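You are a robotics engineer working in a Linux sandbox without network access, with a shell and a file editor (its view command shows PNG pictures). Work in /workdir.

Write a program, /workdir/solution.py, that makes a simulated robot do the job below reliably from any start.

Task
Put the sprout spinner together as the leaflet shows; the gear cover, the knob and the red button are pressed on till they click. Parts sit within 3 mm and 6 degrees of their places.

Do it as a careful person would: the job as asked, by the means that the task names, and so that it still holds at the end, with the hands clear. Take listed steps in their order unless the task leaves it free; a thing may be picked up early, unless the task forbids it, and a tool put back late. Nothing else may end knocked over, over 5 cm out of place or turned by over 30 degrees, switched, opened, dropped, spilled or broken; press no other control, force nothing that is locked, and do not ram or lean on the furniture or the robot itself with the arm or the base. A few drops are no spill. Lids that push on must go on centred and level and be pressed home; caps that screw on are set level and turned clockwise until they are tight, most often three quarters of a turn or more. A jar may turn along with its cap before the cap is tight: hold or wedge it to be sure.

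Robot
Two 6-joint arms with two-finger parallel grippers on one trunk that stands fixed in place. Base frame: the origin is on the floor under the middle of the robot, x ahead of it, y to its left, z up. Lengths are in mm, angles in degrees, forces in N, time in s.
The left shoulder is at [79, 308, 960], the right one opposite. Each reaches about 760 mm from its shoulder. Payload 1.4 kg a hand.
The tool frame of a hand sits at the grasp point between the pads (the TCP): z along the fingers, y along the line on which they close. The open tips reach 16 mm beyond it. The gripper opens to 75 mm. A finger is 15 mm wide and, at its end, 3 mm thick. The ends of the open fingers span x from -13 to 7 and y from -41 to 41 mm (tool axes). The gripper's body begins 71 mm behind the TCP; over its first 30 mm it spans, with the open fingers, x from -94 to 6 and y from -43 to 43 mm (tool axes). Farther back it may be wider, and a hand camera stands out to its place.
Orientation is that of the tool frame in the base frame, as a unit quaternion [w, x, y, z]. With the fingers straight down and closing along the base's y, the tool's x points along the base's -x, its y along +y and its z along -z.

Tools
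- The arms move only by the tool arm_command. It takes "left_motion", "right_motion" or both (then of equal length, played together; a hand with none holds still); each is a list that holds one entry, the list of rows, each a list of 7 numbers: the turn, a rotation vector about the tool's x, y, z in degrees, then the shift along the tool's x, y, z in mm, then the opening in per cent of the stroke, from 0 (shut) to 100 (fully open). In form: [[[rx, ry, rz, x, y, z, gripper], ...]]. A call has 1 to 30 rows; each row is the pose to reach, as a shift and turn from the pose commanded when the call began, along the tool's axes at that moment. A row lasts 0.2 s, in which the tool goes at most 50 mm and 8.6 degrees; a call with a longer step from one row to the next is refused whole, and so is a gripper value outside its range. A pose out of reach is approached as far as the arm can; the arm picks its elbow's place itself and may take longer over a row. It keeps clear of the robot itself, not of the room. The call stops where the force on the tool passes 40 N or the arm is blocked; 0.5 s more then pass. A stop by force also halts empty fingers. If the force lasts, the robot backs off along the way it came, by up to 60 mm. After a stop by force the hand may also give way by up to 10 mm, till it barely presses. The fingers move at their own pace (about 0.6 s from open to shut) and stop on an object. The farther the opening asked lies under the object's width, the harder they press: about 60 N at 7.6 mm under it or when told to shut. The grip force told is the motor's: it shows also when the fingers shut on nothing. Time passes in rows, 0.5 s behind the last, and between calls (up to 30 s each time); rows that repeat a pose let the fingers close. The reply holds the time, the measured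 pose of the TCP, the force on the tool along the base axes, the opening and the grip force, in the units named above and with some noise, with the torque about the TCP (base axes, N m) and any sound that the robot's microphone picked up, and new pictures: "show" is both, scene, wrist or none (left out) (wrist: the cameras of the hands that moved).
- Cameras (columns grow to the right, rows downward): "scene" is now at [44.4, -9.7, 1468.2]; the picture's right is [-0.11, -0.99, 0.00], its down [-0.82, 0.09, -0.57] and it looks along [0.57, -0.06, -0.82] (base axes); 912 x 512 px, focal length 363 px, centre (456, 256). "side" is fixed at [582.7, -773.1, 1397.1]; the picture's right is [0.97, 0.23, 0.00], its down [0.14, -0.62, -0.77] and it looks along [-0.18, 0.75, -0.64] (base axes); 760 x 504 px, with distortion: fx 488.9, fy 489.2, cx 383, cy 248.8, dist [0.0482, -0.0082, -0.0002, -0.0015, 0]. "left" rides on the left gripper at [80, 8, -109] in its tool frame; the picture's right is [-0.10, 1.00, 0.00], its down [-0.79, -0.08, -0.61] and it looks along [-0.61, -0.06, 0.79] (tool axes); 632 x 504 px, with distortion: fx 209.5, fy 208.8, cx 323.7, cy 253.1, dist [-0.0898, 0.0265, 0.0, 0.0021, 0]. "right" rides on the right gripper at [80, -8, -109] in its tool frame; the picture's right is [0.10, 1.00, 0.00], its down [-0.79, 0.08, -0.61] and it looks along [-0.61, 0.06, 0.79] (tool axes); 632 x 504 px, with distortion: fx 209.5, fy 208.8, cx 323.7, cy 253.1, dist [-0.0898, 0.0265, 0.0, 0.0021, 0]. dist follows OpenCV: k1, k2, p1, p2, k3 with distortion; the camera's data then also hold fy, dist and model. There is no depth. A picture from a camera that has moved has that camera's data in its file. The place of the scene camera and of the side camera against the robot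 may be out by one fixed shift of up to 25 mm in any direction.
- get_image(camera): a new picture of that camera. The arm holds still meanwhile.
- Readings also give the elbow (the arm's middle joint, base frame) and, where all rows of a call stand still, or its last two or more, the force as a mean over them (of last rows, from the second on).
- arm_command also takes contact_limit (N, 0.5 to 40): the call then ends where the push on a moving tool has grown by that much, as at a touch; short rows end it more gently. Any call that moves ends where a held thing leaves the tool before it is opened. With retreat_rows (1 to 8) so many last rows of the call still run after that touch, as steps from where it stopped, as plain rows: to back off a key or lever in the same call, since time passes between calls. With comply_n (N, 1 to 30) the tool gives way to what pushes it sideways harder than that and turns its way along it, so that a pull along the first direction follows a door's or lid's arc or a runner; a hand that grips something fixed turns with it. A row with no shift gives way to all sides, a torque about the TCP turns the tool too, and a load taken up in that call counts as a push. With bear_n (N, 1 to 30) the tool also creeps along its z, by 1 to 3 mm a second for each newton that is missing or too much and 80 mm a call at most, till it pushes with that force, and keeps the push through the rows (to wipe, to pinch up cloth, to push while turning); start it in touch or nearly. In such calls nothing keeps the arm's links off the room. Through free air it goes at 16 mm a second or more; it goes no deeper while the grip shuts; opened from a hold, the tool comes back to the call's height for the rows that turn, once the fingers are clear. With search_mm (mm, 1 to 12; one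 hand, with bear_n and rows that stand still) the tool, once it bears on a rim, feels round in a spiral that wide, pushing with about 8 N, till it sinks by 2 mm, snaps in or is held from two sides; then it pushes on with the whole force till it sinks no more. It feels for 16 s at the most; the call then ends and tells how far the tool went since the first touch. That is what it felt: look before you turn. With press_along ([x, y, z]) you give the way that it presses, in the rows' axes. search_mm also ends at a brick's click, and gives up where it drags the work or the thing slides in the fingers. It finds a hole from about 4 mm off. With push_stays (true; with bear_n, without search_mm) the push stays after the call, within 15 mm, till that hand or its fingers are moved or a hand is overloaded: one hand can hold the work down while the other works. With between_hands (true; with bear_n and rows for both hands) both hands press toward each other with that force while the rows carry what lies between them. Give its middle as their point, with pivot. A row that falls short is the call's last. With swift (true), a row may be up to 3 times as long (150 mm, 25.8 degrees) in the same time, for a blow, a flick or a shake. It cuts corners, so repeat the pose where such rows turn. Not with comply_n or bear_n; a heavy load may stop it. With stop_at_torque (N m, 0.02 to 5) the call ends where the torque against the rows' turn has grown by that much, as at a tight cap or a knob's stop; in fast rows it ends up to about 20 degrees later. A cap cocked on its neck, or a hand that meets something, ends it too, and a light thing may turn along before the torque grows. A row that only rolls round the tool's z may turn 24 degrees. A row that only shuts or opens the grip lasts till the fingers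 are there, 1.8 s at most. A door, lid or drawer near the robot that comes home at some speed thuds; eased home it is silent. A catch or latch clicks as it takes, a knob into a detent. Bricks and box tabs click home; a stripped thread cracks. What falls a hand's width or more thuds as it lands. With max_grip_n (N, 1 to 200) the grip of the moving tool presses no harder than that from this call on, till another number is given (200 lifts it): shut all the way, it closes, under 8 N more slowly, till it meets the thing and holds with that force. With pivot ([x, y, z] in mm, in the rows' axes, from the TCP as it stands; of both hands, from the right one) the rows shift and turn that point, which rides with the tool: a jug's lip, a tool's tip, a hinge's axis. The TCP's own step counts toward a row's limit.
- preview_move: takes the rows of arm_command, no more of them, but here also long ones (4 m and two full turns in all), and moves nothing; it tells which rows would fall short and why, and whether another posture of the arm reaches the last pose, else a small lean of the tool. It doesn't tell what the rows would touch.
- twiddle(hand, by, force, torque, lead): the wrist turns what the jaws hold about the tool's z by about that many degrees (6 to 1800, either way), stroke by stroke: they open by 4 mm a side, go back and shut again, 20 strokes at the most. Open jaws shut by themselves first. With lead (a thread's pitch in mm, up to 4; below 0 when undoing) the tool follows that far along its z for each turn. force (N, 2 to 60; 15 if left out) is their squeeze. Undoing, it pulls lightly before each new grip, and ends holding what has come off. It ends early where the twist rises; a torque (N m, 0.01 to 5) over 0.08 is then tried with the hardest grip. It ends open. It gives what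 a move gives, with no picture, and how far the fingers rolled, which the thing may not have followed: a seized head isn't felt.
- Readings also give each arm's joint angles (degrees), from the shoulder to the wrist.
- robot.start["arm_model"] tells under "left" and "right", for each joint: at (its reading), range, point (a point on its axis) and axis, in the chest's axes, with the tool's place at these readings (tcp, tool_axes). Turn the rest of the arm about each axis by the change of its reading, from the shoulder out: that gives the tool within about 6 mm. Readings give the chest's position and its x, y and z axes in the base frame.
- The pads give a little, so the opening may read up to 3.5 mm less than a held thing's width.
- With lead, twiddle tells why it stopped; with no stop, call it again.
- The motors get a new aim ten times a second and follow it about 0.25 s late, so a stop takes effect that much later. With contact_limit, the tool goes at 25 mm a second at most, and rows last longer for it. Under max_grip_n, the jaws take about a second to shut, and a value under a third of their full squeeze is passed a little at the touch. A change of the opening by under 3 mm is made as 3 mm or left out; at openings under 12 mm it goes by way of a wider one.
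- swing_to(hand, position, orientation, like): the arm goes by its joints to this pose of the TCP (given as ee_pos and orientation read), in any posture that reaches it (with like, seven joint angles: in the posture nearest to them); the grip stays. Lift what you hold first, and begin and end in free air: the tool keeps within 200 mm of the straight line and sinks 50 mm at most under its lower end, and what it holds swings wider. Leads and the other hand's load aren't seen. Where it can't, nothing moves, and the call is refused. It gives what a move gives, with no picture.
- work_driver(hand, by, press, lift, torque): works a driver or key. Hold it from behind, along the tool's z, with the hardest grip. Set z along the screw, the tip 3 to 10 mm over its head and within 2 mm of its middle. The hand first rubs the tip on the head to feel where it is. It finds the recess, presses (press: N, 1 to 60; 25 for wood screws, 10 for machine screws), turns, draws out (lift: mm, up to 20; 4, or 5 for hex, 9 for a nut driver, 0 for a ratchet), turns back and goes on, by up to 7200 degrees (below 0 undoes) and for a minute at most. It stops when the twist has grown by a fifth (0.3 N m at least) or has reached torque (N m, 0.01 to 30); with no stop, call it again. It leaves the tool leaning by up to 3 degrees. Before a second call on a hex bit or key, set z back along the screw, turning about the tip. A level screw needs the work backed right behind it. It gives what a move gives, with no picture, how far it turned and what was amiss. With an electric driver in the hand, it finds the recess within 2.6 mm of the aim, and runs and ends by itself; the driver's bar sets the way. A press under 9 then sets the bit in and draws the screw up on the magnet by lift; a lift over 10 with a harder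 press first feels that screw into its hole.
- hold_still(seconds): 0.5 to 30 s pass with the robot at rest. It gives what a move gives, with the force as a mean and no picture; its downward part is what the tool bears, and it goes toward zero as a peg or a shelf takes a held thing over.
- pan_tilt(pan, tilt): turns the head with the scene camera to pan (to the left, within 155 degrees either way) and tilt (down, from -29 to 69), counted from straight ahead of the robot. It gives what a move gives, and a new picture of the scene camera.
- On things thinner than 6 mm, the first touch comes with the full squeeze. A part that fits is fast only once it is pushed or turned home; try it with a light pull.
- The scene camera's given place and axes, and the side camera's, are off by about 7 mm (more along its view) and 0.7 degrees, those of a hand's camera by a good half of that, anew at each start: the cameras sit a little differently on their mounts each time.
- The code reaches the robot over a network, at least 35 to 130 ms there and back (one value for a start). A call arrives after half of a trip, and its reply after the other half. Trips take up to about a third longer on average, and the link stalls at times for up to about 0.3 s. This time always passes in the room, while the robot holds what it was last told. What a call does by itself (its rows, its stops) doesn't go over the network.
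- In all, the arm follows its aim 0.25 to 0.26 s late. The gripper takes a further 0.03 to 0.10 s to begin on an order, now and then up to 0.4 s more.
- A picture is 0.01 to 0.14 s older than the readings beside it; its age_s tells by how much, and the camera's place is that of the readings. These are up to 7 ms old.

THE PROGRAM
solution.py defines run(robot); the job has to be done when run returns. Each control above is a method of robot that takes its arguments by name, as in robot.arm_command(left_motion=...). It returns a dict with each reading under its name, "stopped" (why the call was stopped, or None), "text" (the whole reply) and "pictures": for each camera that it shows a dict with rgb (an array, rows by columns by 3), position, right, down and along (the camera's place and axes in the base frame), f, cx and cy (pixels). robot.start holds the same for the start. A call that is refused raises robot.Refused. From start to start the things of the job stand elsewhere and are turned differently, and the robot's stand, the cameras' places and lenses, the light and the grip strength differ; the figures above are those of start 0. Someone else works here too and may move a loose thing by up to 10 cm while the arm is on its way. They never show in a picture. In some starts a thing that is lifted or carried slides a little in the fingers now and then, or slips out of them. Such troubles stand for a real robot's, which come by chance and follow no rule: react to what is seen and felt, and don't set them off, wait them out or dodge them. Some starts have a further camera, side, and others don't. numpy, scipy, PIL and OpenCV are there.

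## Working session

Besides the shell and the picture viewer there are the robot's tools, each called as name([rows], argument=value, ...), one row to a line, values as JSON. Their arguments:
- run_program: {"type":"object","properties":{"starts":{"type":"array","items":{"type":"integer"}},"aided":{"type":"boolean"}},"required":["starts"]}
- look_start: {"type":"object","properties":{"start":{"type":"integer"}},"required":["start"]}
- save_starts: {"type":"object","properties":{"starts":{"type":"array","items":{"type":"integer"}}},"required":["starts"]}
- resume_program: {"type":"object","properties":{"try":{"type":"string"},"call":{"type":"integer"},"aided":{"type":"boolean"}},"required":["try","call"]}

Start 0 reads:
t: 0.0
left_ee_pos: [290.1, 415.6, 991.8]
left_orientation: [-0.004, -0.001, 1.0, 0.007]
left_wrist_force: [0.6, 0.0, -0.5]
left_torque: [0.01, 0.01, 0.0]
left_gripper_width: 74.9
left_gripper_force: 0.1
left_joint angles: [-22.4, 5.5, 0.0, 96.2, 78.4, 90.9, -22.3]
left_elbow: [101.9, 317.2, 1223.1]
right_ee_pos: [298.4, -258.1, 993.7]
right_orientation: [0.001, 0.0, 1.0, 0.004]
right_wrist_force: [0.7, -1.4, -0.7]
right_torque: [0.04, 0.02, 0.01]
right_gripper_width: 74.9
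right_gripper_force: 0.1
right_joint angles: [8.2, 2.8, 0.0, 98.6, 78.4, 89.7, 8.3]
right_elbow: [92.0, -295.2, 1223.9]
chest position: [-0.1, -0.1, 960.1]
chest axes: [[1.0, -0.0004, 0.0], [0.0004, 1.0, 0.0], [0.0, 0.0, 1.0]]
head pan, tilt: [-6.1, 55.2]
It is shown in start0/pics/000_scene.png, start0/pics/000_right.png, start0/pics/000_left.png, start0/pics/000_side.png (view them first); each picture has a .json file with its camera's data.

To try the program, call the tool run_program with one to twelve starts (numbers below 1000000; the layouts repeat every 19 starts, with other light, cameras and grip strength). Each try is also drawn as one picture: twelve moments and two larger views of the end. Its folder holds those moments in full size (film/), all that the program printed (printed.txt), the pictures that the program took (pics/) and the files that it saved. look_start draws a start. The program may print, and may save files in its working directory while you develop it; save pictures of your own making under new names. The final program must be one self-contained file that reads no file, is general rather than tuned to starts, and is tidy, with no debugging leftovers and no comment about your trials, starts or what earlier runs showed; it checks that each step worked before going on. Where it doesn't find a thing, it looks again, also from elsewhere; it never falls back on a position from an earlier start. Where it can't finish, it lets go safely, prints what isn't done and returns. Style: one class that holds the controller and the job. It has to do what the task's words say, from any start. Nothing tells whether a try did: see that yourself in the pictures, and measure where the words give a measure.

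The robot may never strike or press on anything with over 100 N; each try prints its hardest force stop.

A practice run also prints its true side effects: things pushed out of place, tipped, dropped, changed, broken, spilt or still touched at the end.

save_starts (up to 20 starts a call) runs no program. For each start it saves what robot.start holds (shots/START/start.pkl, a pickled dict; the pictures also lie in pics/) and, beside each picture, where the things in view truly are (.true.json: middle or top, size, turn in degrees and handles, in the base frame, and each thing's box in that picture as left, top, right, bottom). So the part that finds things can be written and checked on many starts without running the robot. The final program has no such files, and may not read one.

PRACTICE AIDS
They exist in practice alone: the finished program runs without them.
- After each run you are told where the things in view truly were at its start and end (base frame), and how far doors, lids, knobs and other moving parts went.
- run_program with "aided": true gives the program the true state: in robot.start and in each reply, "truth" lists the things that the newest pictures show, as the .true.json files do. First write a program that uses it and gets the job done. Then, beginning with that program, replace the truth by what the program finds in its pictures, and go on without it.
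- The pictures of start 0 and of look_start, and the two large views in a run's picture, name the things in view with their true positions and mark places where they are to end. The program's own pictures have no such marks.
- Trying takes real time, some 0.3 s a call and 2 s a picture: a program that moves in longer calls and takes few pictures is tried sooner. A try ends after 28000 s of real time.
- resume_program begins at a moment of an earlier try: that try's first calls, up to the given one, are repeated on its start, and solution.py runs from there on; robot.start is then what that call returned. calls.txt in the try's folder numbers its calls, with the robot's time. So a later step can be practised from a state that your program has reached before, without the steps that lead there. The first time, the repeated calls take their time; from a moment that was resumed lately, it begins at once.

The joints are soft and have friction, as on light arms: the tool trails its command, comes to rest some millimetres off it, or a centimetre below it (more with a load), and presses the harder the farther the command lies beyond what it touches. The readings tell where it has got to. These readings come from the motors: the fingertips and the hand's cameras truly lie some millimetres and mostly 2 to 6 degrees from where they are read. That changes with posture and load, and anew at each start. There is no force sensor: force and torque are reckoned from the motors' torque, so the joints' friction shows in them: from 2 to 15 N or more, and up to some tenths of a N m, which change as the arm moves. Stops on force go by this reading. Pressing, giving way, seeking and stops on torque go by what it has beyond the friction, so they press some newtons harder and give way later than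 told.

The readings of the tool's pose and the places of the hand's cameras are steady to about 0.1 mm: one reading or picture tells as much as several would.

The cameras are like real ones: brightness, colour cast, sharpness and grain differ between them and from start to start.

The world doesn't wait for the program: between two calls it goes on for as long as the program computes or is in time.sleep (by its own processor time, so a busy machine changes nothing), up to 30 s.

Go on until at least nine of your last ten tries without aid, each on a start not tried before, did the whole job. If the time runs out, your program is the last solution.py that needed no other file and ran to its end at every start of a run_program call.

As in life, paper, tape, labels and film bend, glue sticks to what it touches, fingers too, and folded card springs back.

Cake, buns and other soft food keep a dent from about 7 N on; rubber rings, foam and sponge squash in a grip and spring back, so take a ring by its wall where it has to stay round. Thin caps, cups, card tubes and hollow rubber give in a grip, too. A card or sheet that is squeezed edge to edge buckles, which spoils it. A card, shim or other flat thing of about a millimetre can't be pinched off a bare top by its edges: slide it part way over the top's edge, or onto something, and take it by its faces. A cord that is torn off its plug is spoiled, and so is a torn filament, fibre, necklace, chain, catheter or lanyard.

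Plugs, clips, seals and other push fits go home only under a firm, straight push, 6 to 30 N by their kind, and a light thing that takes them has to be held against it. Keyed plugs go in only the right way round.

```bash
cd /workdir; ls -laR . | head -60; cat start0/pics/*.json; nproc; free -g; python3 -V; pip list 2>/dev/null
```

```text
.:
total 16
drwxr-xr-x  4 agent agent 4096 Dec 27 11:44 .
drwxr-xr-x 22 root  root  4096 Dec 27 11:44 ..
drwxr-xr-x  2 agent agent 4096 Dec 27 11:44 pics
drwxr-xr-x  3 agent agent 4096 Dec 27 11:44 start0

./pics:
total 8
drwxr-xr-x 2 agent agent 4096 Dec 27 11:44 .
drwxr-xr-x 4 agent agent 4096 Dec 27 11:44 ..

./start0:
total 12
drwxr-xr-x 3 agent agent 4096 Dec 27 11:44 .
drwxr-xr-x 4 agent agent 4096 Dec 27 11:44 ..
drwxr-xr-x 2 agent agent 4096 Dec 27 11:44 pics

./start0/pics:
total 1984
drwxr-xr-x 2 agent agent   4096 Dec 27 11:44 .
drwxr-xr-x 3 agent agent   4096 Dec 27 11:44 ..
-rw-r--r-- 1 agent agent    272 Jan  1  1970 000_left.json
-rw-r--r-- 1 agent agent 392169 Jan  1  1970 000_left.png
-rw-r--r-- 1 agent agent    271 Jan  1  1970 000_right.json
-rw-r--r-- 1 agent agent 344730 Jan  1  1970 000_right.png
-rw-r--r-- 1 agent agent    195 Jan  1  1970 000_scene.json
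-rw-r--r-- 1 agent agent 697147 Jan  1  1970 000_scene.png
-rw-r--r-- 1 agent agent    276 Jan  1  1970 000_side.json
-rw-r--r-- 1 agent agent 561738 Jan  1  1970 000_side.png
{"position": [210.9, 422.5, 1102.5], "right": [0.0968, 0.9952, 0.0143], "down": [0.7921, -0.0856, 0.6044], "along": [0.6028, -0.0472, -0.7965], "f": 209.5, "cx": 323.7, "cy": 253.1, "fy": 208.8, "dist": [-0.0898, 0.0265, 0.0, 0.0021, 0], "model": "radial", "age_s": 0.105}{"position": [218.6, -266.3, 1103.0], "right": [-0.0957, 0.9954, 0.0068], "down": [0.7865, 0.0715, 0.6133], "along": [0.6101, 0.064, -0.7897], "f": 209.5, "cx": 323.7, "cy": 253.1, "fy": 208.8, "dist": [-0.0898, 0.0265, 0.0, 0.0021, 0], "model": "radial", "age_s": 0.098}{"position": [44.4, -9.7, 1468.2], "right": [-0.1062, -0.9943, 0.0], "down": [-0.8161, 0.0872, -0.5713], "along": [0.5681, -0.0607, -0.8207], "f": 362.6, "cx": 456.0, "cy": 256.0, "age_s": 0.114}{"position": [582.7, -773.1, 1397.1], "right": [0.9738, 0.2274, 0.0], "down": [0.1449, -0.6205, -0.7707], "along": [-0.1753, 0.7505, -0.6372], "f": 488.9, "cx": 383.0, "cy": 248.8, "fy": 489.2, "dist": [0.0482, -0.0082, -0.0002, -0.0015, 0], "model": "radial", "age_s": 0.127}2
               total        used        free      shared  buff/cache   available
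Mem:               3           0           3           0           0           3
Swap:              0           0           0
Python 3.13.15
```

View /workdir/start0/pics/000_scene.png

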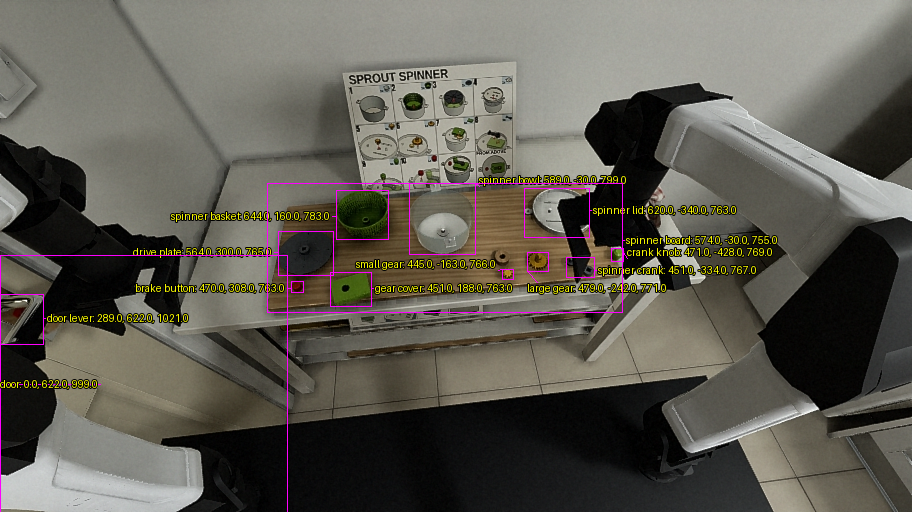

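View /workdir/start0/pics/000_right.png

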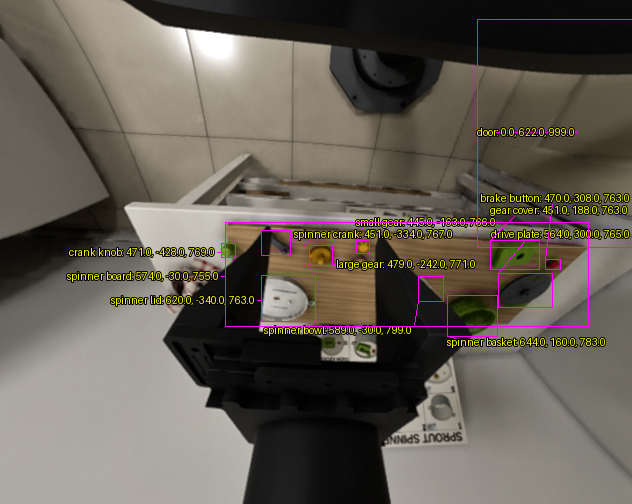

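View /workdir/start0/pics/000_left.png

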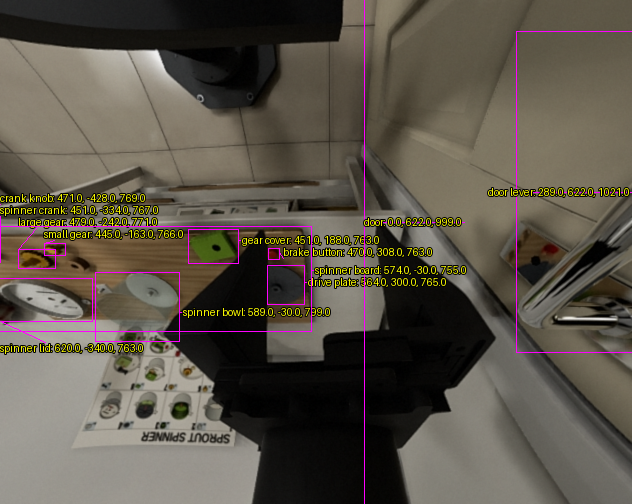

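View /workdir/start0/pics/000_side.png

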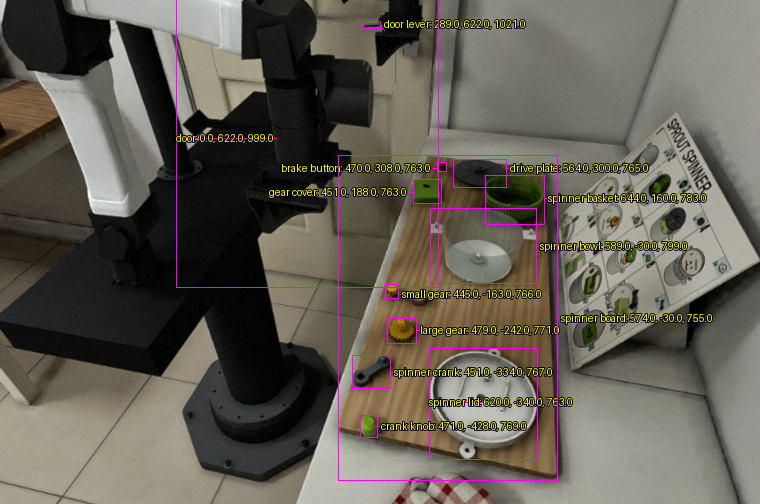

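save_starts(starts=[0,1,2,3,4,5,6,7,8,9,10,11,12,13,14,15,16,17,18])

```text
shots/0: start.pkl, pics/000_scene.true.json, pics/000_right.true.json, pics/000_left.true.json, pics/000_side.true.json
shots/1: start.pkl, pics/000_scene.true.json, pics/000_right.true.json, pics/000_left.true.json, pics/000_side.true.json
shots/2: start.pkl, pics/000_scene.true.json, pics/000_right.true.json, pics/000_left.true.json, pics/000_side.true.json
shots/3: start.pkl, pics/000_scene.true.json, pics/000_right.true.json, pics/000_left.true.json, pics/000_side.true.json
shots/4: start.pkl, pics/000_scene.true.json, pics/000_right.true.json, pics/000_left.true.json, pics/000_side.true.json
shots/5: start.pkl, pics/000_scene.true.json, pics/000_right.true.json, pics/000_left.true.json, pics/000_side.true.json
shots/6: start.pkl, pics/000_scene.true.json, pics/000_right.true.json, pics/000_left.true.json, pics/000_side.true.json
shots/7: start.pkl, pics/000_scene.true.json, pics/000_right.true.json, pics/000_left.true.json, pics/000_side.true.json
shots/8: start.pkl, pics/000_scene.true.json, pics/000_right.true.json, pics/000_left.true.json, pics/000_side.true.json
shots/9: start.pkl, pics/000_scene.true.json, pics/000_right.true.json, pics/000_left.true.json, pics/000_side.true.json
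shots/10: start.pkl, pics/000_scene.true.json, pics/000_right.true.json, pics/000_left.true.json, pics/000_side.true.json
shots/11: start.pkl, pics/000_scene.true.json, pics/000_right.true.json, pics/000_left.true.json, pics/000_side.true.json
shots/12: start.pkl, pics/000_scene.true.json, pics/000_right.true.json, pics/000_left.true.json, pics/000_side.true.json
shots/13: start.pkl, pics/000_scene.true.json, pics/000_right.true.json, pics/000_left.true.json, pics/000_side.true.json
shots/14: start.pkl, pics/000_scene.true.json, pics/000_right.true.json, pics/000_left.true.json, pics/000_side.true.json
shots/15: start.pkl, pics/000_scene.true.json, pics/000_right.true.json, pics/000_left.true.json, pics/000_side.true.json
shots/16: start.pkl, pics/000_scene.true.json, pics/000_right.true.json, pics/000_left.true.json, pics/000_side.true.json
shots/17: start.pkl, pics/000_scene.true.json, pics/000_right.true.json, pics/000_left.true.json, pics/000_side.true.json
shots/18: start.pkl, pics/000_scene.true.json, pics/000_right.true.json, pics/000_left.true.json, pics/000_side.true.json
```

```bash
cd /workdir; ls -R shots/0; cat shots/0/pics/000_scene.true.json; echo; python3 -c "
import pickle, numpy as np
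d=pickle.load(open('shots/0/start.pkl','rb'))
for k,v in d.items():
    if k=='pictures':
        for c,p in v.items(): print(c,{a:(b if a!='rgb' else b.shape) for a,b in p.items()})
    else: print(k,':',v)
"; python3 -c "
import numpy, scipy, cv2, PIL; print(numpy.__version__, scipy.__version__, cv2.__version__, PIL.__version__)
import importlib
for m in ['matplotlib','skimage','torch','sklearn','numba','mujoco']:
    try: importlib.import_module(m); print(m,'ok')
    except Exception as e: print(m,'no')
"; which gcc g++ cc
```

```text
shots/0:
pics
start.pkl

shots/0/pics:
000_left.json
000_left.png
000_left.true.json
000_right.json
000_right.png
000_right.true.json
000_scene.json
000_scene.png
000_scene.true.json
000_side.json
000_side.png
000_side.true.json
{"time_s": 0.0, "things": [{"name": "spinner bowl", "centre": [589.0, -30.0, 799.0], "size": [194.0, 150.0, 87.0], "yaw": 6.0, "tilt": 0, "foot_top_z": [756.0, 843.0], "box": [409, 183, 475, 254]}, {"name": "spinner basket", "centre": [644.0, 160.0, 783.0], "size": [124.0, 126.0, 54.0], "yaw": -90.0, "tilt": 0, "foot_top_z": [756.0, 810.0], "box": [336, 190, 388, 239]}, {"name": "drive plate", "centre": [564.0, 300.0, 765.0], "size": [126.0, 126.0, 19.0], "yaw": -90.0, "tilt": 0, "foot_top_z": [756.0, 775.0], "box": [278, 231, 333, 275]}, {"name": "spinner lid", "centre": [620.0, -340.0, 763.0], "size": [192.0, 150.0, 15.0], "yaw": 81.0, "tilt": 0, "foot_top_z": [756.0, 771.0], "box": [524, 188, 589, 237]}, {"name": "small gear", "centre": [445.0, -163.0, 766.0], "size": [24.0, 23.0, 21.0], "yaw": 157.0, "tilt": 0, "foot_top_z": [756.0, 777.0], "box": [502, 269, 513, 279]}, {"name": "large gear", "centre": [479.0, -242.0, 771.0], "size": [47.0, 48.0, 30.0], "yaw": -70.0, "tilt": 0, "foot_top_z": [756.0, 786.0],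 "box": [527, 252, 548, 271]}, {"name": "spinner crank", "centre": [451.0, -334.0, 767.0], "size": [66.0, 24.0, 23.0], "yaw": 52.0, "tilt": 0, "foot_top_z": [756.0, 779.0], "box": [566, 257, 594, 277]}, {"name": "gear cover", "centre": [451.0, 188.0, 763.0], "size": [80.0, 58.0, 15.0], "yaw": 103.0, "tilt": 0, "foot_top_z": [756.0, 771.0], "box": [330, 272, 371, 306]}, {"name": "crank knob", "centre": [471.0, -428.0, 769.0], "size": [23.0, 23.0, 26.0], "yaw": -27.0, "tilt": 0, "foot_top_z": [756.0, 782.0], "box": [611, 248, 623, 261]}, {"name": "brake button", "centre": [470.0, 308.0, 763.0], "size": [20.0, 20.0, 15.0], "yaw": -70.0, "tilt": 0, "foot_top_z": [756.0, 771.0], "box": [291, 281, 303, 292]}, {"name": "door lever", "centre": [289.0, 622.0, 1021.0], "handles": [[258.0, 544.0, 1022.0]], "moves": "turns", "axis": [0.0, -1.0, 0.0], "pivot": [328.0, 602.0, 1020.0], "now": -0.0, "shut_open": [0.0, 40.0], "box": [0, 294, 43, 344]}, {"name": "door", "centre": [0.0, 622.0, 999.0], "handles": [[272.0, 542.0, 978.0]], "moves": "turns", "axis": [0.0, 0.0, -1.0], "pivot": [-392.0, 598.0, 1000.0], "now": 0.0, "shut_open": [0.0, 100.0], "box": [0, 255, 287, 512]}, {"name": "spinner board", "centre": [574.0, -30.0, 755.0], "size": [800.0, 300.0, 31.0], "yaw": -90.0, "tilt": 0, "foot_top_z": [740.0, 771.0], "box": [267, 183, 622, 312]}]}
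stopped : None
text : t: 0.0
left_ee_pos: [290.1, 415.6, 991.8]
left_orientation: [-0.004, -0.001, 1.0, 0.007]
left_wrist_force: [0.6, 0.0, -0.5]
left_torque: [0.01, 0.01, 0.0]
left_gripper_width: 74.9
left_gripper_force: 0.1
left_joint angles: [-22.4, 5.5, 0.0, 96.2, 78.4, 90.9, -22.3]
left_elbow: [101.9, 317.2, 1223.1]
right_ee_pos: [298.4, -258.1, 993.7]
right_orientation: [0.001, 0.0, 1.0, 0.004]
right_wrist_force: [0.7, -1.4, -0.7]
right_torque: [0.04, 0.02, 0.01]
right_gripper_width: 74.9
right_gripper_force: 0.1
right_joint angles: [8.2, 2.8, 0.0, 98.6, 78.4, 89.7, 8.3]
right_elbow: [92.0, -295.2, 1223.9]
chest position: [-0.1, -0.1, 960.1]
chest axes: [[1.0, -0.0004, 0.0], [0.0004, 1.0, 0.0], [0.0, 0.0, 1.0]]
head pan, tilt: [-6.1, 55.2]
t : 0.0
left_ee_pos : [290.1, 415.6, 991.8]
left_orientation : [-0.004, -0.001, 1.0, 0.007]
left_wrist_force : [0.6, 0.0, -0.5]
left_torque : [0.01, 0.01, 0.0]
left_gripper_width : 74.9
left_gripper_force : 0.1
left_joint angles : [-22.4, 5.5, 0.0, 96.2, 78.4, 90.9, -22.3]
left_elbow : [101.9, 317.2, 1223.1]
right_ee_pos : [298.4, -258.1, 993.7]
right_orientation : [0.001, 0.0, 1.0, 0.004]
right_wrist_force : [0.7, -1.4, -0.7]
right_torque : [0.04, 0.02, 0.01]
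right_gripper_width : 74.9
right_gripper_force : 0.1
right_joint angles : [8.2, 2.8, 0.0, 98.6, 78.4, 89.7, 8.3]
right_elbow : [92.0, -295.2, 1223.9]
chest position : [-0.1, -0.1, 960.1]
chest axes : [[1.0, -0.0004, 0.0], [0.0004, 1.0, 0.0], [0.0, 0.0, 1.0]]
head pan, tilt : [-6.1, 55.2]
scene {'position': array([  44.4,   -9.7, 1468.2]), 'right': array([-0.1062, -0.9943,  0.    ]), 'down': array([-0.8161,  0.0872, -0.5713]), 'along': array([ 0.5681, -0.0607, -0.8207]), 'f': 362.6, 'cx': 456.0, 'cy': 256.0, 'age_s': 0.114, 'rgb': (512, 912, 3)}
right {'position': array([ 218.6, -266.3, 1103. ]), 'right': array([-0.0957,  0.9954,  0.0068]), 'down': array([0.7865, 0.0715, 0.6133]), 'along': array([ 0.6101,  0.064 , -0.7897]), 'f': 209.5, 'cx': 323.7, 'cy': 253.1, 'fy': 208.8, 'dist': array([-0.0898,  0.0265,  0.    ,  0.0021,  0.    ]), 'model': 'radial', 'age_s': 0.098, 'rgb': (504, 632, 3)}
left {'position': array([ 210.9,  422.5, 1102.5]), 'right': array([0.0968, 0.9952, 0.0143]), 'down': array([ 0.7921, -0.0856,  0.6044]), 'along': array([ 0.6028, -0.0472, -0.7965]), 'f': 209.5, 'cx': 323.7, 'cy': 253.1, 'fy': 208.8, 'dist': array([-0.0898,  0.0265,  0.    ,  0.0021,  0.    ]), 'model': 'radial', 'age_s': 0.105, 'rgb': (504, 632, 3)}
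side {'position': array([ 582.7, -773.1, 1397.1]), 'right': array([0.9738, 0.2274, 0.    ]), 'down': array([ 0.1449, -0.6205, -0.7707]), 'along': array([-0.1753,  0.7505, -0.6372]), 'f': 488.9, 'cx': 383.0, 'cy': 248.8, 'fy': 489.2, 'dist': array([ 0.0482, -0.0082, -0.0002, -0.0015,  0.    ]), 'model': 'radial', 'age_s': 0.127, 'rgb': (504, 760, 3)}
arm_model : {'left': {'at': [-22.39, 5.52, 0.0, 96.16, 78.38, 90.92, -22.29], 'range': [[-148.0, 173.0], [-88.0, 118.0], [0.0, 0.0], [2.0, 175.0], [-88.0, 88.0], [2.0, 178.0], [-118.0, 118.0]], 'point': [[60.0, 300.0, -40.9], [78.5, 307.6, 0.0], [78.5, 307.6, 0.0], [102.0, 317.3, 262.8], [335.1, 413.3, 271.9], [371.5, 428.3, 197.9], [334.7, 413.8, 162.6]], 'axis': [[0.0, 0.0, -1.0], [-0.381, 0.9246, 0.0], [0.0, 0.0, 0.0], [-0.381, 0.9246, 0.0], [-0.381, 0.9246, 0.0], [0.9246, 0.381, -0.0012], [0.0072, -0.0144, 0.9999]], 'slides': [False, False, False, False, False, False, False], 'tcp': [289.8, 415.6, 32.0], 'tool_axes': [[-1.0, -0.0018, 0.0072], [-0.0017, 0.9999, 0.0144], [-0.0072, 0.0144, -0.9999]]}, 'right': {'at': [8.25, 2.8, 0.0, 98.61, 78.44, 89.66, 8.27], 'range': [[-148.0, 173.0], [-88.0, 118.0], [0.0, 0.0], [2.0, 175.0], [-88.0, 88.0], [2.0, 178.0], [-118.0, 118.0]], 'point': [[60.0, -300.0, -40.9], [79.8, -297.1, 0.0], [79.8, -297.1, 0.0], [92.6, -295.3, 263.7], [342.0, -259.1, 274.0], [381.3, -253.4, 200.1], [342.2, -258.9, 164.7]], 'axis': [[0.0, 0.0, 1.0], [-0.1435, 0.9897, 0.0], [0.0, 0.0, 0.0], [-0.1435, 0.9897, 0.0], [-0.1435, 0.9897, 0.0], [-0.9897, -0.1435, -0.0026], [0.0017, 0.0063, -1.0]], 'slides': [False, False, False, False, False, False, False], 'tcp': [298.5, -258.0, 33.6], 'tool_axes': [[-1.0, 0.0003, -0.0017], [0.0003, 1.0, 0.0063], [0.0017, 0.0063, -1.0]]}}
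2.3.5 1.16.1 4.12.0 12.3.0
matplotlib no
skimage no
torch no
sklearn no
numba no
mujoco okwhich: no gcc in (/usr/local/sbin:/usr/local/bin:/usr/sbin:/usr/bin:/sbin:/bin)
which: no g++ in (/usr/local/sbin:/usr/local/bin:/usr/sbin:/usr/bin:/sbin:/bin)
which: no cc in (/usr/local/sbin:/usr/local/bin:/usr/sbin:/usr/bin:/sbin:/bin)
```

```bash
cd /workdir; mkdir -p v; cat > lib0.py <<'E'
import pickle, json, numpy as np, cv2
def load(s): return pickle.load(open(f'/workdir/shots/{s}/start.pkl','rb'))
def truth(s):
    T={}
    import glob
    for f in glob.glob(f'/workdir/shots/{s}/pics/*.true.json'):
        for t in json.load(open(f))['things']: T[t['name']]=t
    return T
def save(n,rgb): cv2.imwrite(n,np.ascontiguousarray(rgb[...,::-1]))
E
python3 -c "
from lib0 import *
for s in range(19):
    d=load(s);T=truth(s)
    print('---',s,list(d['pictures']),d['left_ee_pos'],d['right_ee_pos'],d['head pan, tilt'],d['pictures']['scene']['f'],d['pictures']['left']['f'],d['pictures']['left']['rgb'].shape,d['pictures']['scene']['rgb'].shape)
    for n,t in T.items(): print('   ',n,t['centre'],t.get('size'),t.get('yaw'),t.get('foot_top_z'))
" > v/layouts.txt; head -150 v/layouts.txt
python3 -c "
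from lib0 import *
for k in range(0,19,6):
    ims=[cv2.resize(load(s)['pictures']['scene']['rgb'],(912,512)) for s in range(k,min(k+6,19))]
    while len(ims)<6: ims.append(ims[0]*0)
    save(f'v/sc{k}.png',np.vstack([np.hstack(ims[i:i+2]) for i in (0,2,4)]))
"
```

```text
--- 0 ['scene', 'right', 'left', 'side'] [290.1, 415.6, 991.8] [298.4, -258.1, 993.7] [-6.1, 55.2] 362.6 209.5 (504, 632, 3) (512, 912, 3)
    spinner bowl [589.0, -30.0, 799.0] [194.0, 150.0, 87.0] 6.0 [756.0, 843.0]
    spinner basket [644.0, 160.0, 783.0] [124.0, 126.0, 54.0] -90.0 [756.0, 810.0]
    drive plate [564.0, 300.0, 765.0] [126.0, 126.0, 19.0] -90.0 [756.0, 775.0]
    spinner lid [620.0, -340.0, 763.0] [192.0, 150.0, 15.0] 81.0 [756.0, 771.0]
    small gear [445.0, -163.0, 766.0] [24.0, 23.0, 21.0] 157.0 [756.0, 777.0]
    large gear [479.0, -242.0, 771.0] [47.0, 48.0, 30.0] -70.0 [756.0, 786.0]
    spinner crank [451.0, -334.0, 767.0] [66.0, 24.0, 23.0] 52.0 [756.0, 779.0]
    gear cover [451.0, 188.0, 763.0] [80.0, 58.0, 15.0] 103.0 [756.0, 771.0]
    crank knob [471.0, -428.0, 769.0] [23.0, 23.0, 26.0] -27.0 [756.0, 782.0]
    brake button [470.0, 308.0, 763.0] [20.0, 20.0, 15.0] -70.0 [756.0, 771.0]
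    door lever [289.0, 622.0, 1021.0] None None None
    door [0.0, 622.0, 999.0] None None None
    spinner board [574.0, -30.0, 755.0] [800.0, 300.0, 31.0] -90.0 [740.0, 771.0]
--- 1 ['scene', 'right', 'left', 'side'] [285.9, 422.5, 990.0] [229.9, -500.4, 991.8] [-7.7, 63.0] 382.4 209.5 (504, 632, 3) (512, 912, 3)
    spinner bowl [574.0, -30.0, 799.0] [194.0, 150.0, 87.0] -90.0 [756.0, 843.0]
    spinner basket [583.0, 173.0, 783.0] [124.0, 126.0, 54.0] 1.0 [756.0, 810.0]
    drive plate [429.0, 355.0, 765.0] [126.0, 126.0, 19.0] -107.0 [756.0, 775.0]
    spinner lid [579.0, -265.0, 763.0] [192.0, 150.0, 15.0] -90.0 [756.0, 771.0]
    small gear [442.0, -35.0, 766.0] [24.0, 23.0, 21.0] -40.0 [756.0, 777.0]
    large gear [400.0, -333.0, 771.0] [47.0, 48.0, 30.0] -61.0 [756.0, 786.0]
    spinner crank [534.0, -413.0, 767.0] [66.0, 24.0, 23.0] -67.0 [756.0, 779.0]
    gear cover [426.0, 113.0, 763.0] [80.0, 58.0, 15.0] 47.0 [756.0, 771.0]
    crank knob [474.0, -407.0, 769.0] [23.0, 23.0, 26.0] 152.0 [756.0, 782.0]
    brake button [532.0, 266.0, 763.0] [20.0, 20.0, 15.0] 12.0 [756.0, 771.0]
    door lever [239.0, 622.0, 1021.0] None None None
    door [-50.0, 622.0, 999.0] None None None
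    checked napkin [570.0, -542.0, 761.0] None None None
--- 2 ['scene', 'right', 'left', 'side'] [266.9, 60.4, 992.9] [300.7, -141.6, 991.9] [1.0, 57.4] 423.5 209.5 (504, 632, 3) (512, 912, 3)
    spinner bowl [524.0, -30.0, 799.0] [194.0, 150.0, 87.0] -90.0 [756.0, 843.0]
    spinner basket [544.0, 160.0, 783.0] [124.0, 126.0, 54.0] -90.0 [756.0, 810.0]
    drive plate [525.0, 348.0, 765.0] [126.0, 126.0, 19.0] -128.0 [756.0, 775.0]
    spinner lid [529.0, -265.0, 763.0] [192.0, 150.0, 15.0] -90.0 [756.0, 771.0]
    small gear [358.0, 123.0, 766.0] [24.0, 23.0, 21.0] -57.0 [756.0, 777.0]
    large gear [403.0, -244.0, 771.0] [47.0, 48.0, 30.0] -14.0 [756.0, 786.0]
    spinner crank [354.0, -347.0, 767.0] [66.0, 24.0, 23.0] 171.0 [756.0, 779.0]
    gear cover [388.0, -27.0, 763.0] [80.0, 58.0, 15.0] 9.0 [756.0, 771.0]
    crank knob [480.0, -407.0, 769.0] [23.0, 23.0, 26.0] 13.0 [756.0, 782.0]
    brake button [390.0, 300.0, 763.0] [20.0, 20.0, 15.0] -23.0 [756.0, 771.0]
    spinner board [474.0, -30.0, 755.0] [800.0, 300.0, 31.0] -90.0 [740.0, 771.0]
--- 3 ['scene', 'right', 'left', 'side'] [311.6, 121.4, 993.2] [309.8, -128.5, 991.8] [-3.3, 55.7] 320.0 209.5 (504, 632, 3) (512, 912, 3)
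    spinner bowl [574.0, 20.0, 799.0] [194.0, 150.0, 87.0] -90.0 [756.0, 843.0]
    spinner basket [594.0, 210.0, 783.0] [124.0, 126.0, 54.0] -90.0 [756.0, 810.0]
    drive plate [531.0, 382.0, 765.0] [126.0, 126.0, 19.0] -70.0 [756.0, 775.0]
    spinner lid [579.0, -215.0, 763.0] [192.0, 150.0, 15.0] -90.0 [756.0, 771.0]
    small gear [441.0, 79.0, 766.0] [24.0, 23.0, 21.0] -60.0 [756.0, 777.0]
    large gear [421.0, -431.0, 755.0] [47.0, 48.0, 30.0] -74.0 [740.0, 770.0]
    spinner crank [417.0, -294.0, 767.0] [66.0, 24.0, 23.0] 87.0 [756.0, 779.0]
    gear cover [421.0, -34.0, 763.0] [80.0, 58.0, 15.0] -15.0 [756.0, 771.0]
    crank knob [434.0, -194.0, 769.0] [23.0, 23.0, 26.0] 169.0 [756.0, 782.0]
    brake button [401.0, 389.0, 763.0] [20.0, 20.0, 15.0] 8.0 [756.0, 771.0]
    spinner board [524.0, 20.0, 755.0] [800.0, 300.0, 31.0] -90.0 [740.0, 771.0]
--- 4 ['scene', 'right', 'left', 'side'] [282.6, 430.4, 991.3] [333.6, -211.7, 993.2] [2.6, 56.7] 401.3 209.5 (504, 632, 3) (512, 912, 3)
    spinner bowl [598.0, -35.0, 799.0] [194.0, 150.0, 87.0] -24.0 [756.0, 843.0]
    spinner basket [651.0, 200.0, 783.0] [124.0, 126.0, 54.0] -82.0 [756.0, 810.0]
    drive plate [562.0, 367.0, 765.0] [126.0, 126.0, 19.0] 3.0 [756.0, 775.0]
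    spinner lid [629.0, -265.0, 763.0] [192.0, 150.0, 15.0] -90.0 [756.0, 771.0]
    small gear [449.0, 38.0, 766.0] [24.0, 23.0, 21.0] 133.0 [756.0, 777.0]
    large gear [454.0, -276.0, 771.0] [47.0, 48.0, 30.0] -62.0 [756.0, 786.0]
    spinner crank [444.0, -429.0, 767.0] [66.0, 24.0, 23.0] 175.0 [756.0, 779.0]
    gear cover [497.0, 137.0, 763.0] [80.0, 58.0, 15.0] -164.0 [756.0, 771.0]
    crank knob [555.0, -396.0, 769.0] [23.0, 23.0, 26.0] 20.0 [756.0, 782.0]
    brake button [498.0, 261.0, 763.0] [20.0, 20.0, 15.0] 8.0 [756.0, 771.0]
    door lever [289.0, 622.0, 1021.0] None None None
    door [0.0, 622.0, 999.0] None None None
    spinner board [574.0, -30.0, 755.0] [800.0, 300.0, 31.0] -90.0 [740.0, 771.0]
--- 5 ['scene', 'right', 'left', 'side'] [267.0, 60.7, 993.2] [219.8, -506.1, 991.8] [-8.6, 56.5] 368.1 209.5 (504, 632, 3) (512, 912, 3)
    spinner bowl [571.0, -46.0, 799.0] [194.0, 150.0, 87.0] -90.0 [756.0, 843.0]
    spinner basket [590.0, 144.0, 783.0] [124.0, 126.0, 54.0] -90.0 [756.0, 810.0]
    drive plate [524.0, 312.0, 765.0] [126.0, 126.0, 19.0] -89.0 [756.0, 775.0]
    spinner lid [594.0, -311.0, 763.0] [192.0, 150.0, 15.0] 90.0 [756.0, 771.0]
    small gear [514.0, -176.0, 766.0] [24.0, 23.0, 21.0] 34.0 [756.0, 777.0]
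    large gear [463.0, -265.0, 771.0] [47.0, 48.0, 30.0] 47.0 [756.0, 786.0]
    spinner crank [403.0, -354.0, 767.0] [66.0, 24.0, 23.0] -152.0 [756.0, 779.0]
    gear cover [399.0, -9.0, 763.0] [80.0, 58.0, 15.0] -30.0 [756.0, 771.0]
    crank knob [470.0, -395.0, 769.0] [23.0, 23.0, 26.0] 132.0 [756.0, 782.0]
    brake button [400.0, 262.0, 763.0] [20.0, 20.0, 15.0] 45.0 [756.0, 771.0]
    spinner board [521.0, -46.0, 755.0] [800.0, 300.0, 31.0] -90.0 [740.0, 771.0]
    checked napkin [570.0, -542.0, 761.0] None None None
--- 6 ['scene', 'right', 'left', 'side'] [276.3, 441.5, 991.1] [245.5, -483.6, 991.2] [1.3, 55.9] 345.1 209.5 (504, 632, 3) (512, 912, 3)
    spinner bowl [574.0, -30.0, 799.0] [194.0, 150.0, 87.0] -90.0 [756.0, 843.0]
    spinner basket [608.0, 153.0, 783.0] [124.0, 126.0, 54.0] 95.0 [756.0, 810.0]
    drive plate [544.0, 394.0, 760.0] [126.0, 126.0, 19.0] 56.0 [734.0, 787.0]
    spinner lid [579.0, -265.0, 763.0] [192.0, 150.0, 15.0] -90.0 [756.0, 771.0]
    small gear [419.0, 98.0, 766.0] [24.0, 23.0, 21.0] -156.0 [756.0, 777.0]
    large gear [439.0, -230.0, 771.0] [47.0, 48.0, 30.0] -90.0 [756.0, 786.0]
    spinner crank [439.0, -321.0, 767.0] [66.0, 24.0, 23.0] -90.0 [756.0, 779.0]
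    gear cover [442.0, -75.0, 763.0] [80.0, 58.0, 15.0] -6.0 [756.0, 771.0]
    crank knob [508.0, -417.0, 769.0] [23.0, 23.0, 26.0] 138.0 [756.0, 782.0]
    brake button [654.0, 254.0, 763.0] [20.0, 20.0, 15.0] 5.0 [756.0, 771.0]
    door lever [239.0, 622.0, 1021.0] None None None
    door [-50.0, 622.0, 999.0] None None None
    checked napkin [570.0, -542.0, 761.0] None None None
--- 7 ['scene', 'right', 'left', 'side'] [280.9, 435.9, 990.9] [238.2, -484.1, 1021.4] [6.4, 56.2] 363.3 209.5 (504, 632, 3) (512, 912, 3)
    spinner bowl [574.0, 20.0, 799.0] [194.0, 150.0, 87.0] -90.0 [756.0, 843.0]
    spinner basket [570.0, 208.0, 783.0] [124.0, 126.0, 54.0] -6.0 [756.0, 810.0]
    drive plate [478.0, 383.0, 765.0] [126.0, 126.0, 19.0] 23.0 [756.0, 775.0]
    spinner lid [579.0, -215.0, 763.0] [192.0, 150.0, 15.0] -90.0 [756.0, 771.0]
    small gear [376.0, -219.0, 766.0] [24.0, 23.0, 21.0] 60.0 [756.0, 777.0]
    large gear [439.0, -180.0, 771.0] [47.0, 48.0, 30.0] -90.0 [756.0, 786.0]
    spinner crank [464.0, -256.0, 767.0] [66.0, 24.0, 23.0] 60.0 [756.0, 779.0]
    gear cover [414.0, 8.0, 763.0] [80.0, 58.0, 15.0] 12.0 [756.0, 771.0]
    crank knob [479.0, -319.0, 769.0] [23.0, 23.0, 26.0] 94.0 [756.0, 782.0]
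    brake button [604.0, 385.0, 763.0] [20.0, 20.0, 15.0] 179.0 [756.0, 771.0]
    door lever [239.0, 672.0, 1021.0] None None None
    door [-50.0, 672.0, 999.0] None None None
    checked napkin [570.0, -492.0, 761.0] None None None
--- 8 ['scene', 'right', 'left', 'side'] [274.1, 451.3, 991.3] [284.6, -175.1, 992.3] [-0.3, 53.4] 353.7 209.5 (504, 632, 3) (512, 912, 3)
    spinner bowl [624.0, 20.0, 799.0] [194.0, 150.0, 87.0] -90.0 [756.0, 843.0]
    spinner basket [644.0, 210.0, 783.0] [124.0, 126.0, 54.0] -90.0 [756.0, 810.0]
    drive plate [517.0, 399.0, 765.0] [126.0, 126.0, 19.0] -132.0 [756.0, 775.0]
    spinner lid [627.0, -236.0, 763.0] [192.0, 150.0, 15.0] 179.0 [756.0, 771.0]
    small gear [478.0, -51.0, 766.0] [24.0, 23.0, 21.0] -109.0 [756.0, 777.0]
    large gear [446.0, -389.0, 767.0] [47.0, 48.0, 30.0] 111.0 [736.0, 797.0]
    spinner crank [489.0, -271.0, 767.0] [66.0, 24.0, 23.0] -90.0 [756.0, 779.0]
    gear cover [483.0, 120.0, 763.0] [80.0, 58.0, 15.0] 110.0 [756.0, 771.0]
    crank knob [564.0, -342.0, 769.0] [23.0, 23.0, 26.0] -113.0 [756.0, 782.0]
    brake button [678.0, 335.0, 763.0] [20.0, 20.0, 15.0] -136.0 [756.0, 771.0]
    door lever [289.0, 672.0, 1021.0] None None None
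    door [0.0, 672.0, 999.0] None None None
    spinner board [574.0, 20.0, 755.0] [800.0, 300.0, 31.0] -90.0 [740.0, 771.0]
--- 9 ['scene', 'right', 'left', 'side'] [306.0, 385.3, 991.9] [297.3, -334.2, 992.4] [-5.8, 56.0] 324.7 209.5 (504, 632, 3) (512, 912, 3)
    spinner bowl [574.0, -80.0, 799.0] [194.0, 150.0, 87.0] -90.0 [756.0, 843.0]
    spinner basket [594.0, 110.0, 783.0] [124.0, 126.0, 54.0] -90.0 [756.0, 810.0]
    drive plate [490.0, 312.0, 765.0] [126.0, 126.0, 19.0] -25.0 [756.0, 775.0]
    spinner lid [579.0, -315.0, 763.0] [192.0, 150.0, 15.0] -90.0 [756.0, 771.0]
    small gear [377.0, -238.0, 766.0] [24.0, 23.0, 21.0] -143.0 [756.0, 777.0]
    large gear [455.0, -284.0, 771.0] [47.0, 48.0, 30.0] 113.0 [756.0, 786.0]
    spinner crank [416.0, -440.0, 767.0] [66.0, 24.0, 23.0] -163.0 [756.0, 779.0]
    gear cover [394.0, -19.0, 763.0] [80.0, 58.0, 15.0] -95.0 [756.0, 771.0]
    crank knob [410.0, -511.0, 753.0] [23.0, 23.0, 26.0] 149.0 [740.0, 766.0]
    brake button [605.0, 211.0, 763.0] [20.0, 20.0, 15.0] -71.0 [756.0, 771.0]
    door lever [239.0, 572.0, 1021.0] None None None
    door [-50.0, 572.0, 999.0] None None None
    spinner board [524.0, -80.0, 755.0] [800.0, 300.0, 31.0] -90.0 [740.0, 771.0]
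    checked napkin [570.0, -592.0, 761.0] None None None
--- 10 ['scene', 'right', 'left', 'side'] [279.4, 431.8, 990.1] [238.8, -492.4, 992.4] [16.0, 57.8] 353.4 209.5 (504, 632, 3) (512, 912, 3)
    spinner bowl [572.0, 27.0, 799.0] [194.0, 150.0, 87.0] -80.0 [756.0, 843.0]
    spinner basket [644.0, 210.0, 783.0] [124.0, 126.0, 54.0] -90.0 [756.0, 810.0]
    drive plate [475.0, 343.0, 765.0] [126.0, 126.0, 19.0] 13.0 [756.0, 775.0]
    spinner lid [629.0, -215.0, 763.0] [192.0, 150.0, 15.0] -90.0 [756.0, 771.0]
    small gear [447.0, -100.0, 766.0] [24.0, 23.0, 21.0] -14.0 [756.0, 777.0]
    large gear [486.0, -250.0, 771.0] [47.0, 48.0, 30.0] -60.0 [756.0, 786.0]
    spinner crank [556.0, -356.0, 767.0] [66.0, 24.0, 23.0] -9.0 [756.0, 779.0]
    gear cover [470.0, 206.0, 763.0] [80.0, 58.0, 15.0] 85.0 [756.0, 771.0]
    crank knob [464.0, -371.0, 769.0] [23.0, 23.0, 26.0] -2.0 [756.0, 782.0]
    brake button [660.0, 387.0, 763.0] [20.0, 20.0, 15.0] 44.0 [756.0, 771.0]
    door lever [289.0, 672.0, 1021.0] None None None
    door [0.0, 672.0, 999.0] None None None
    checked napkin [620.0, -492.0, 761.0] None None None
```

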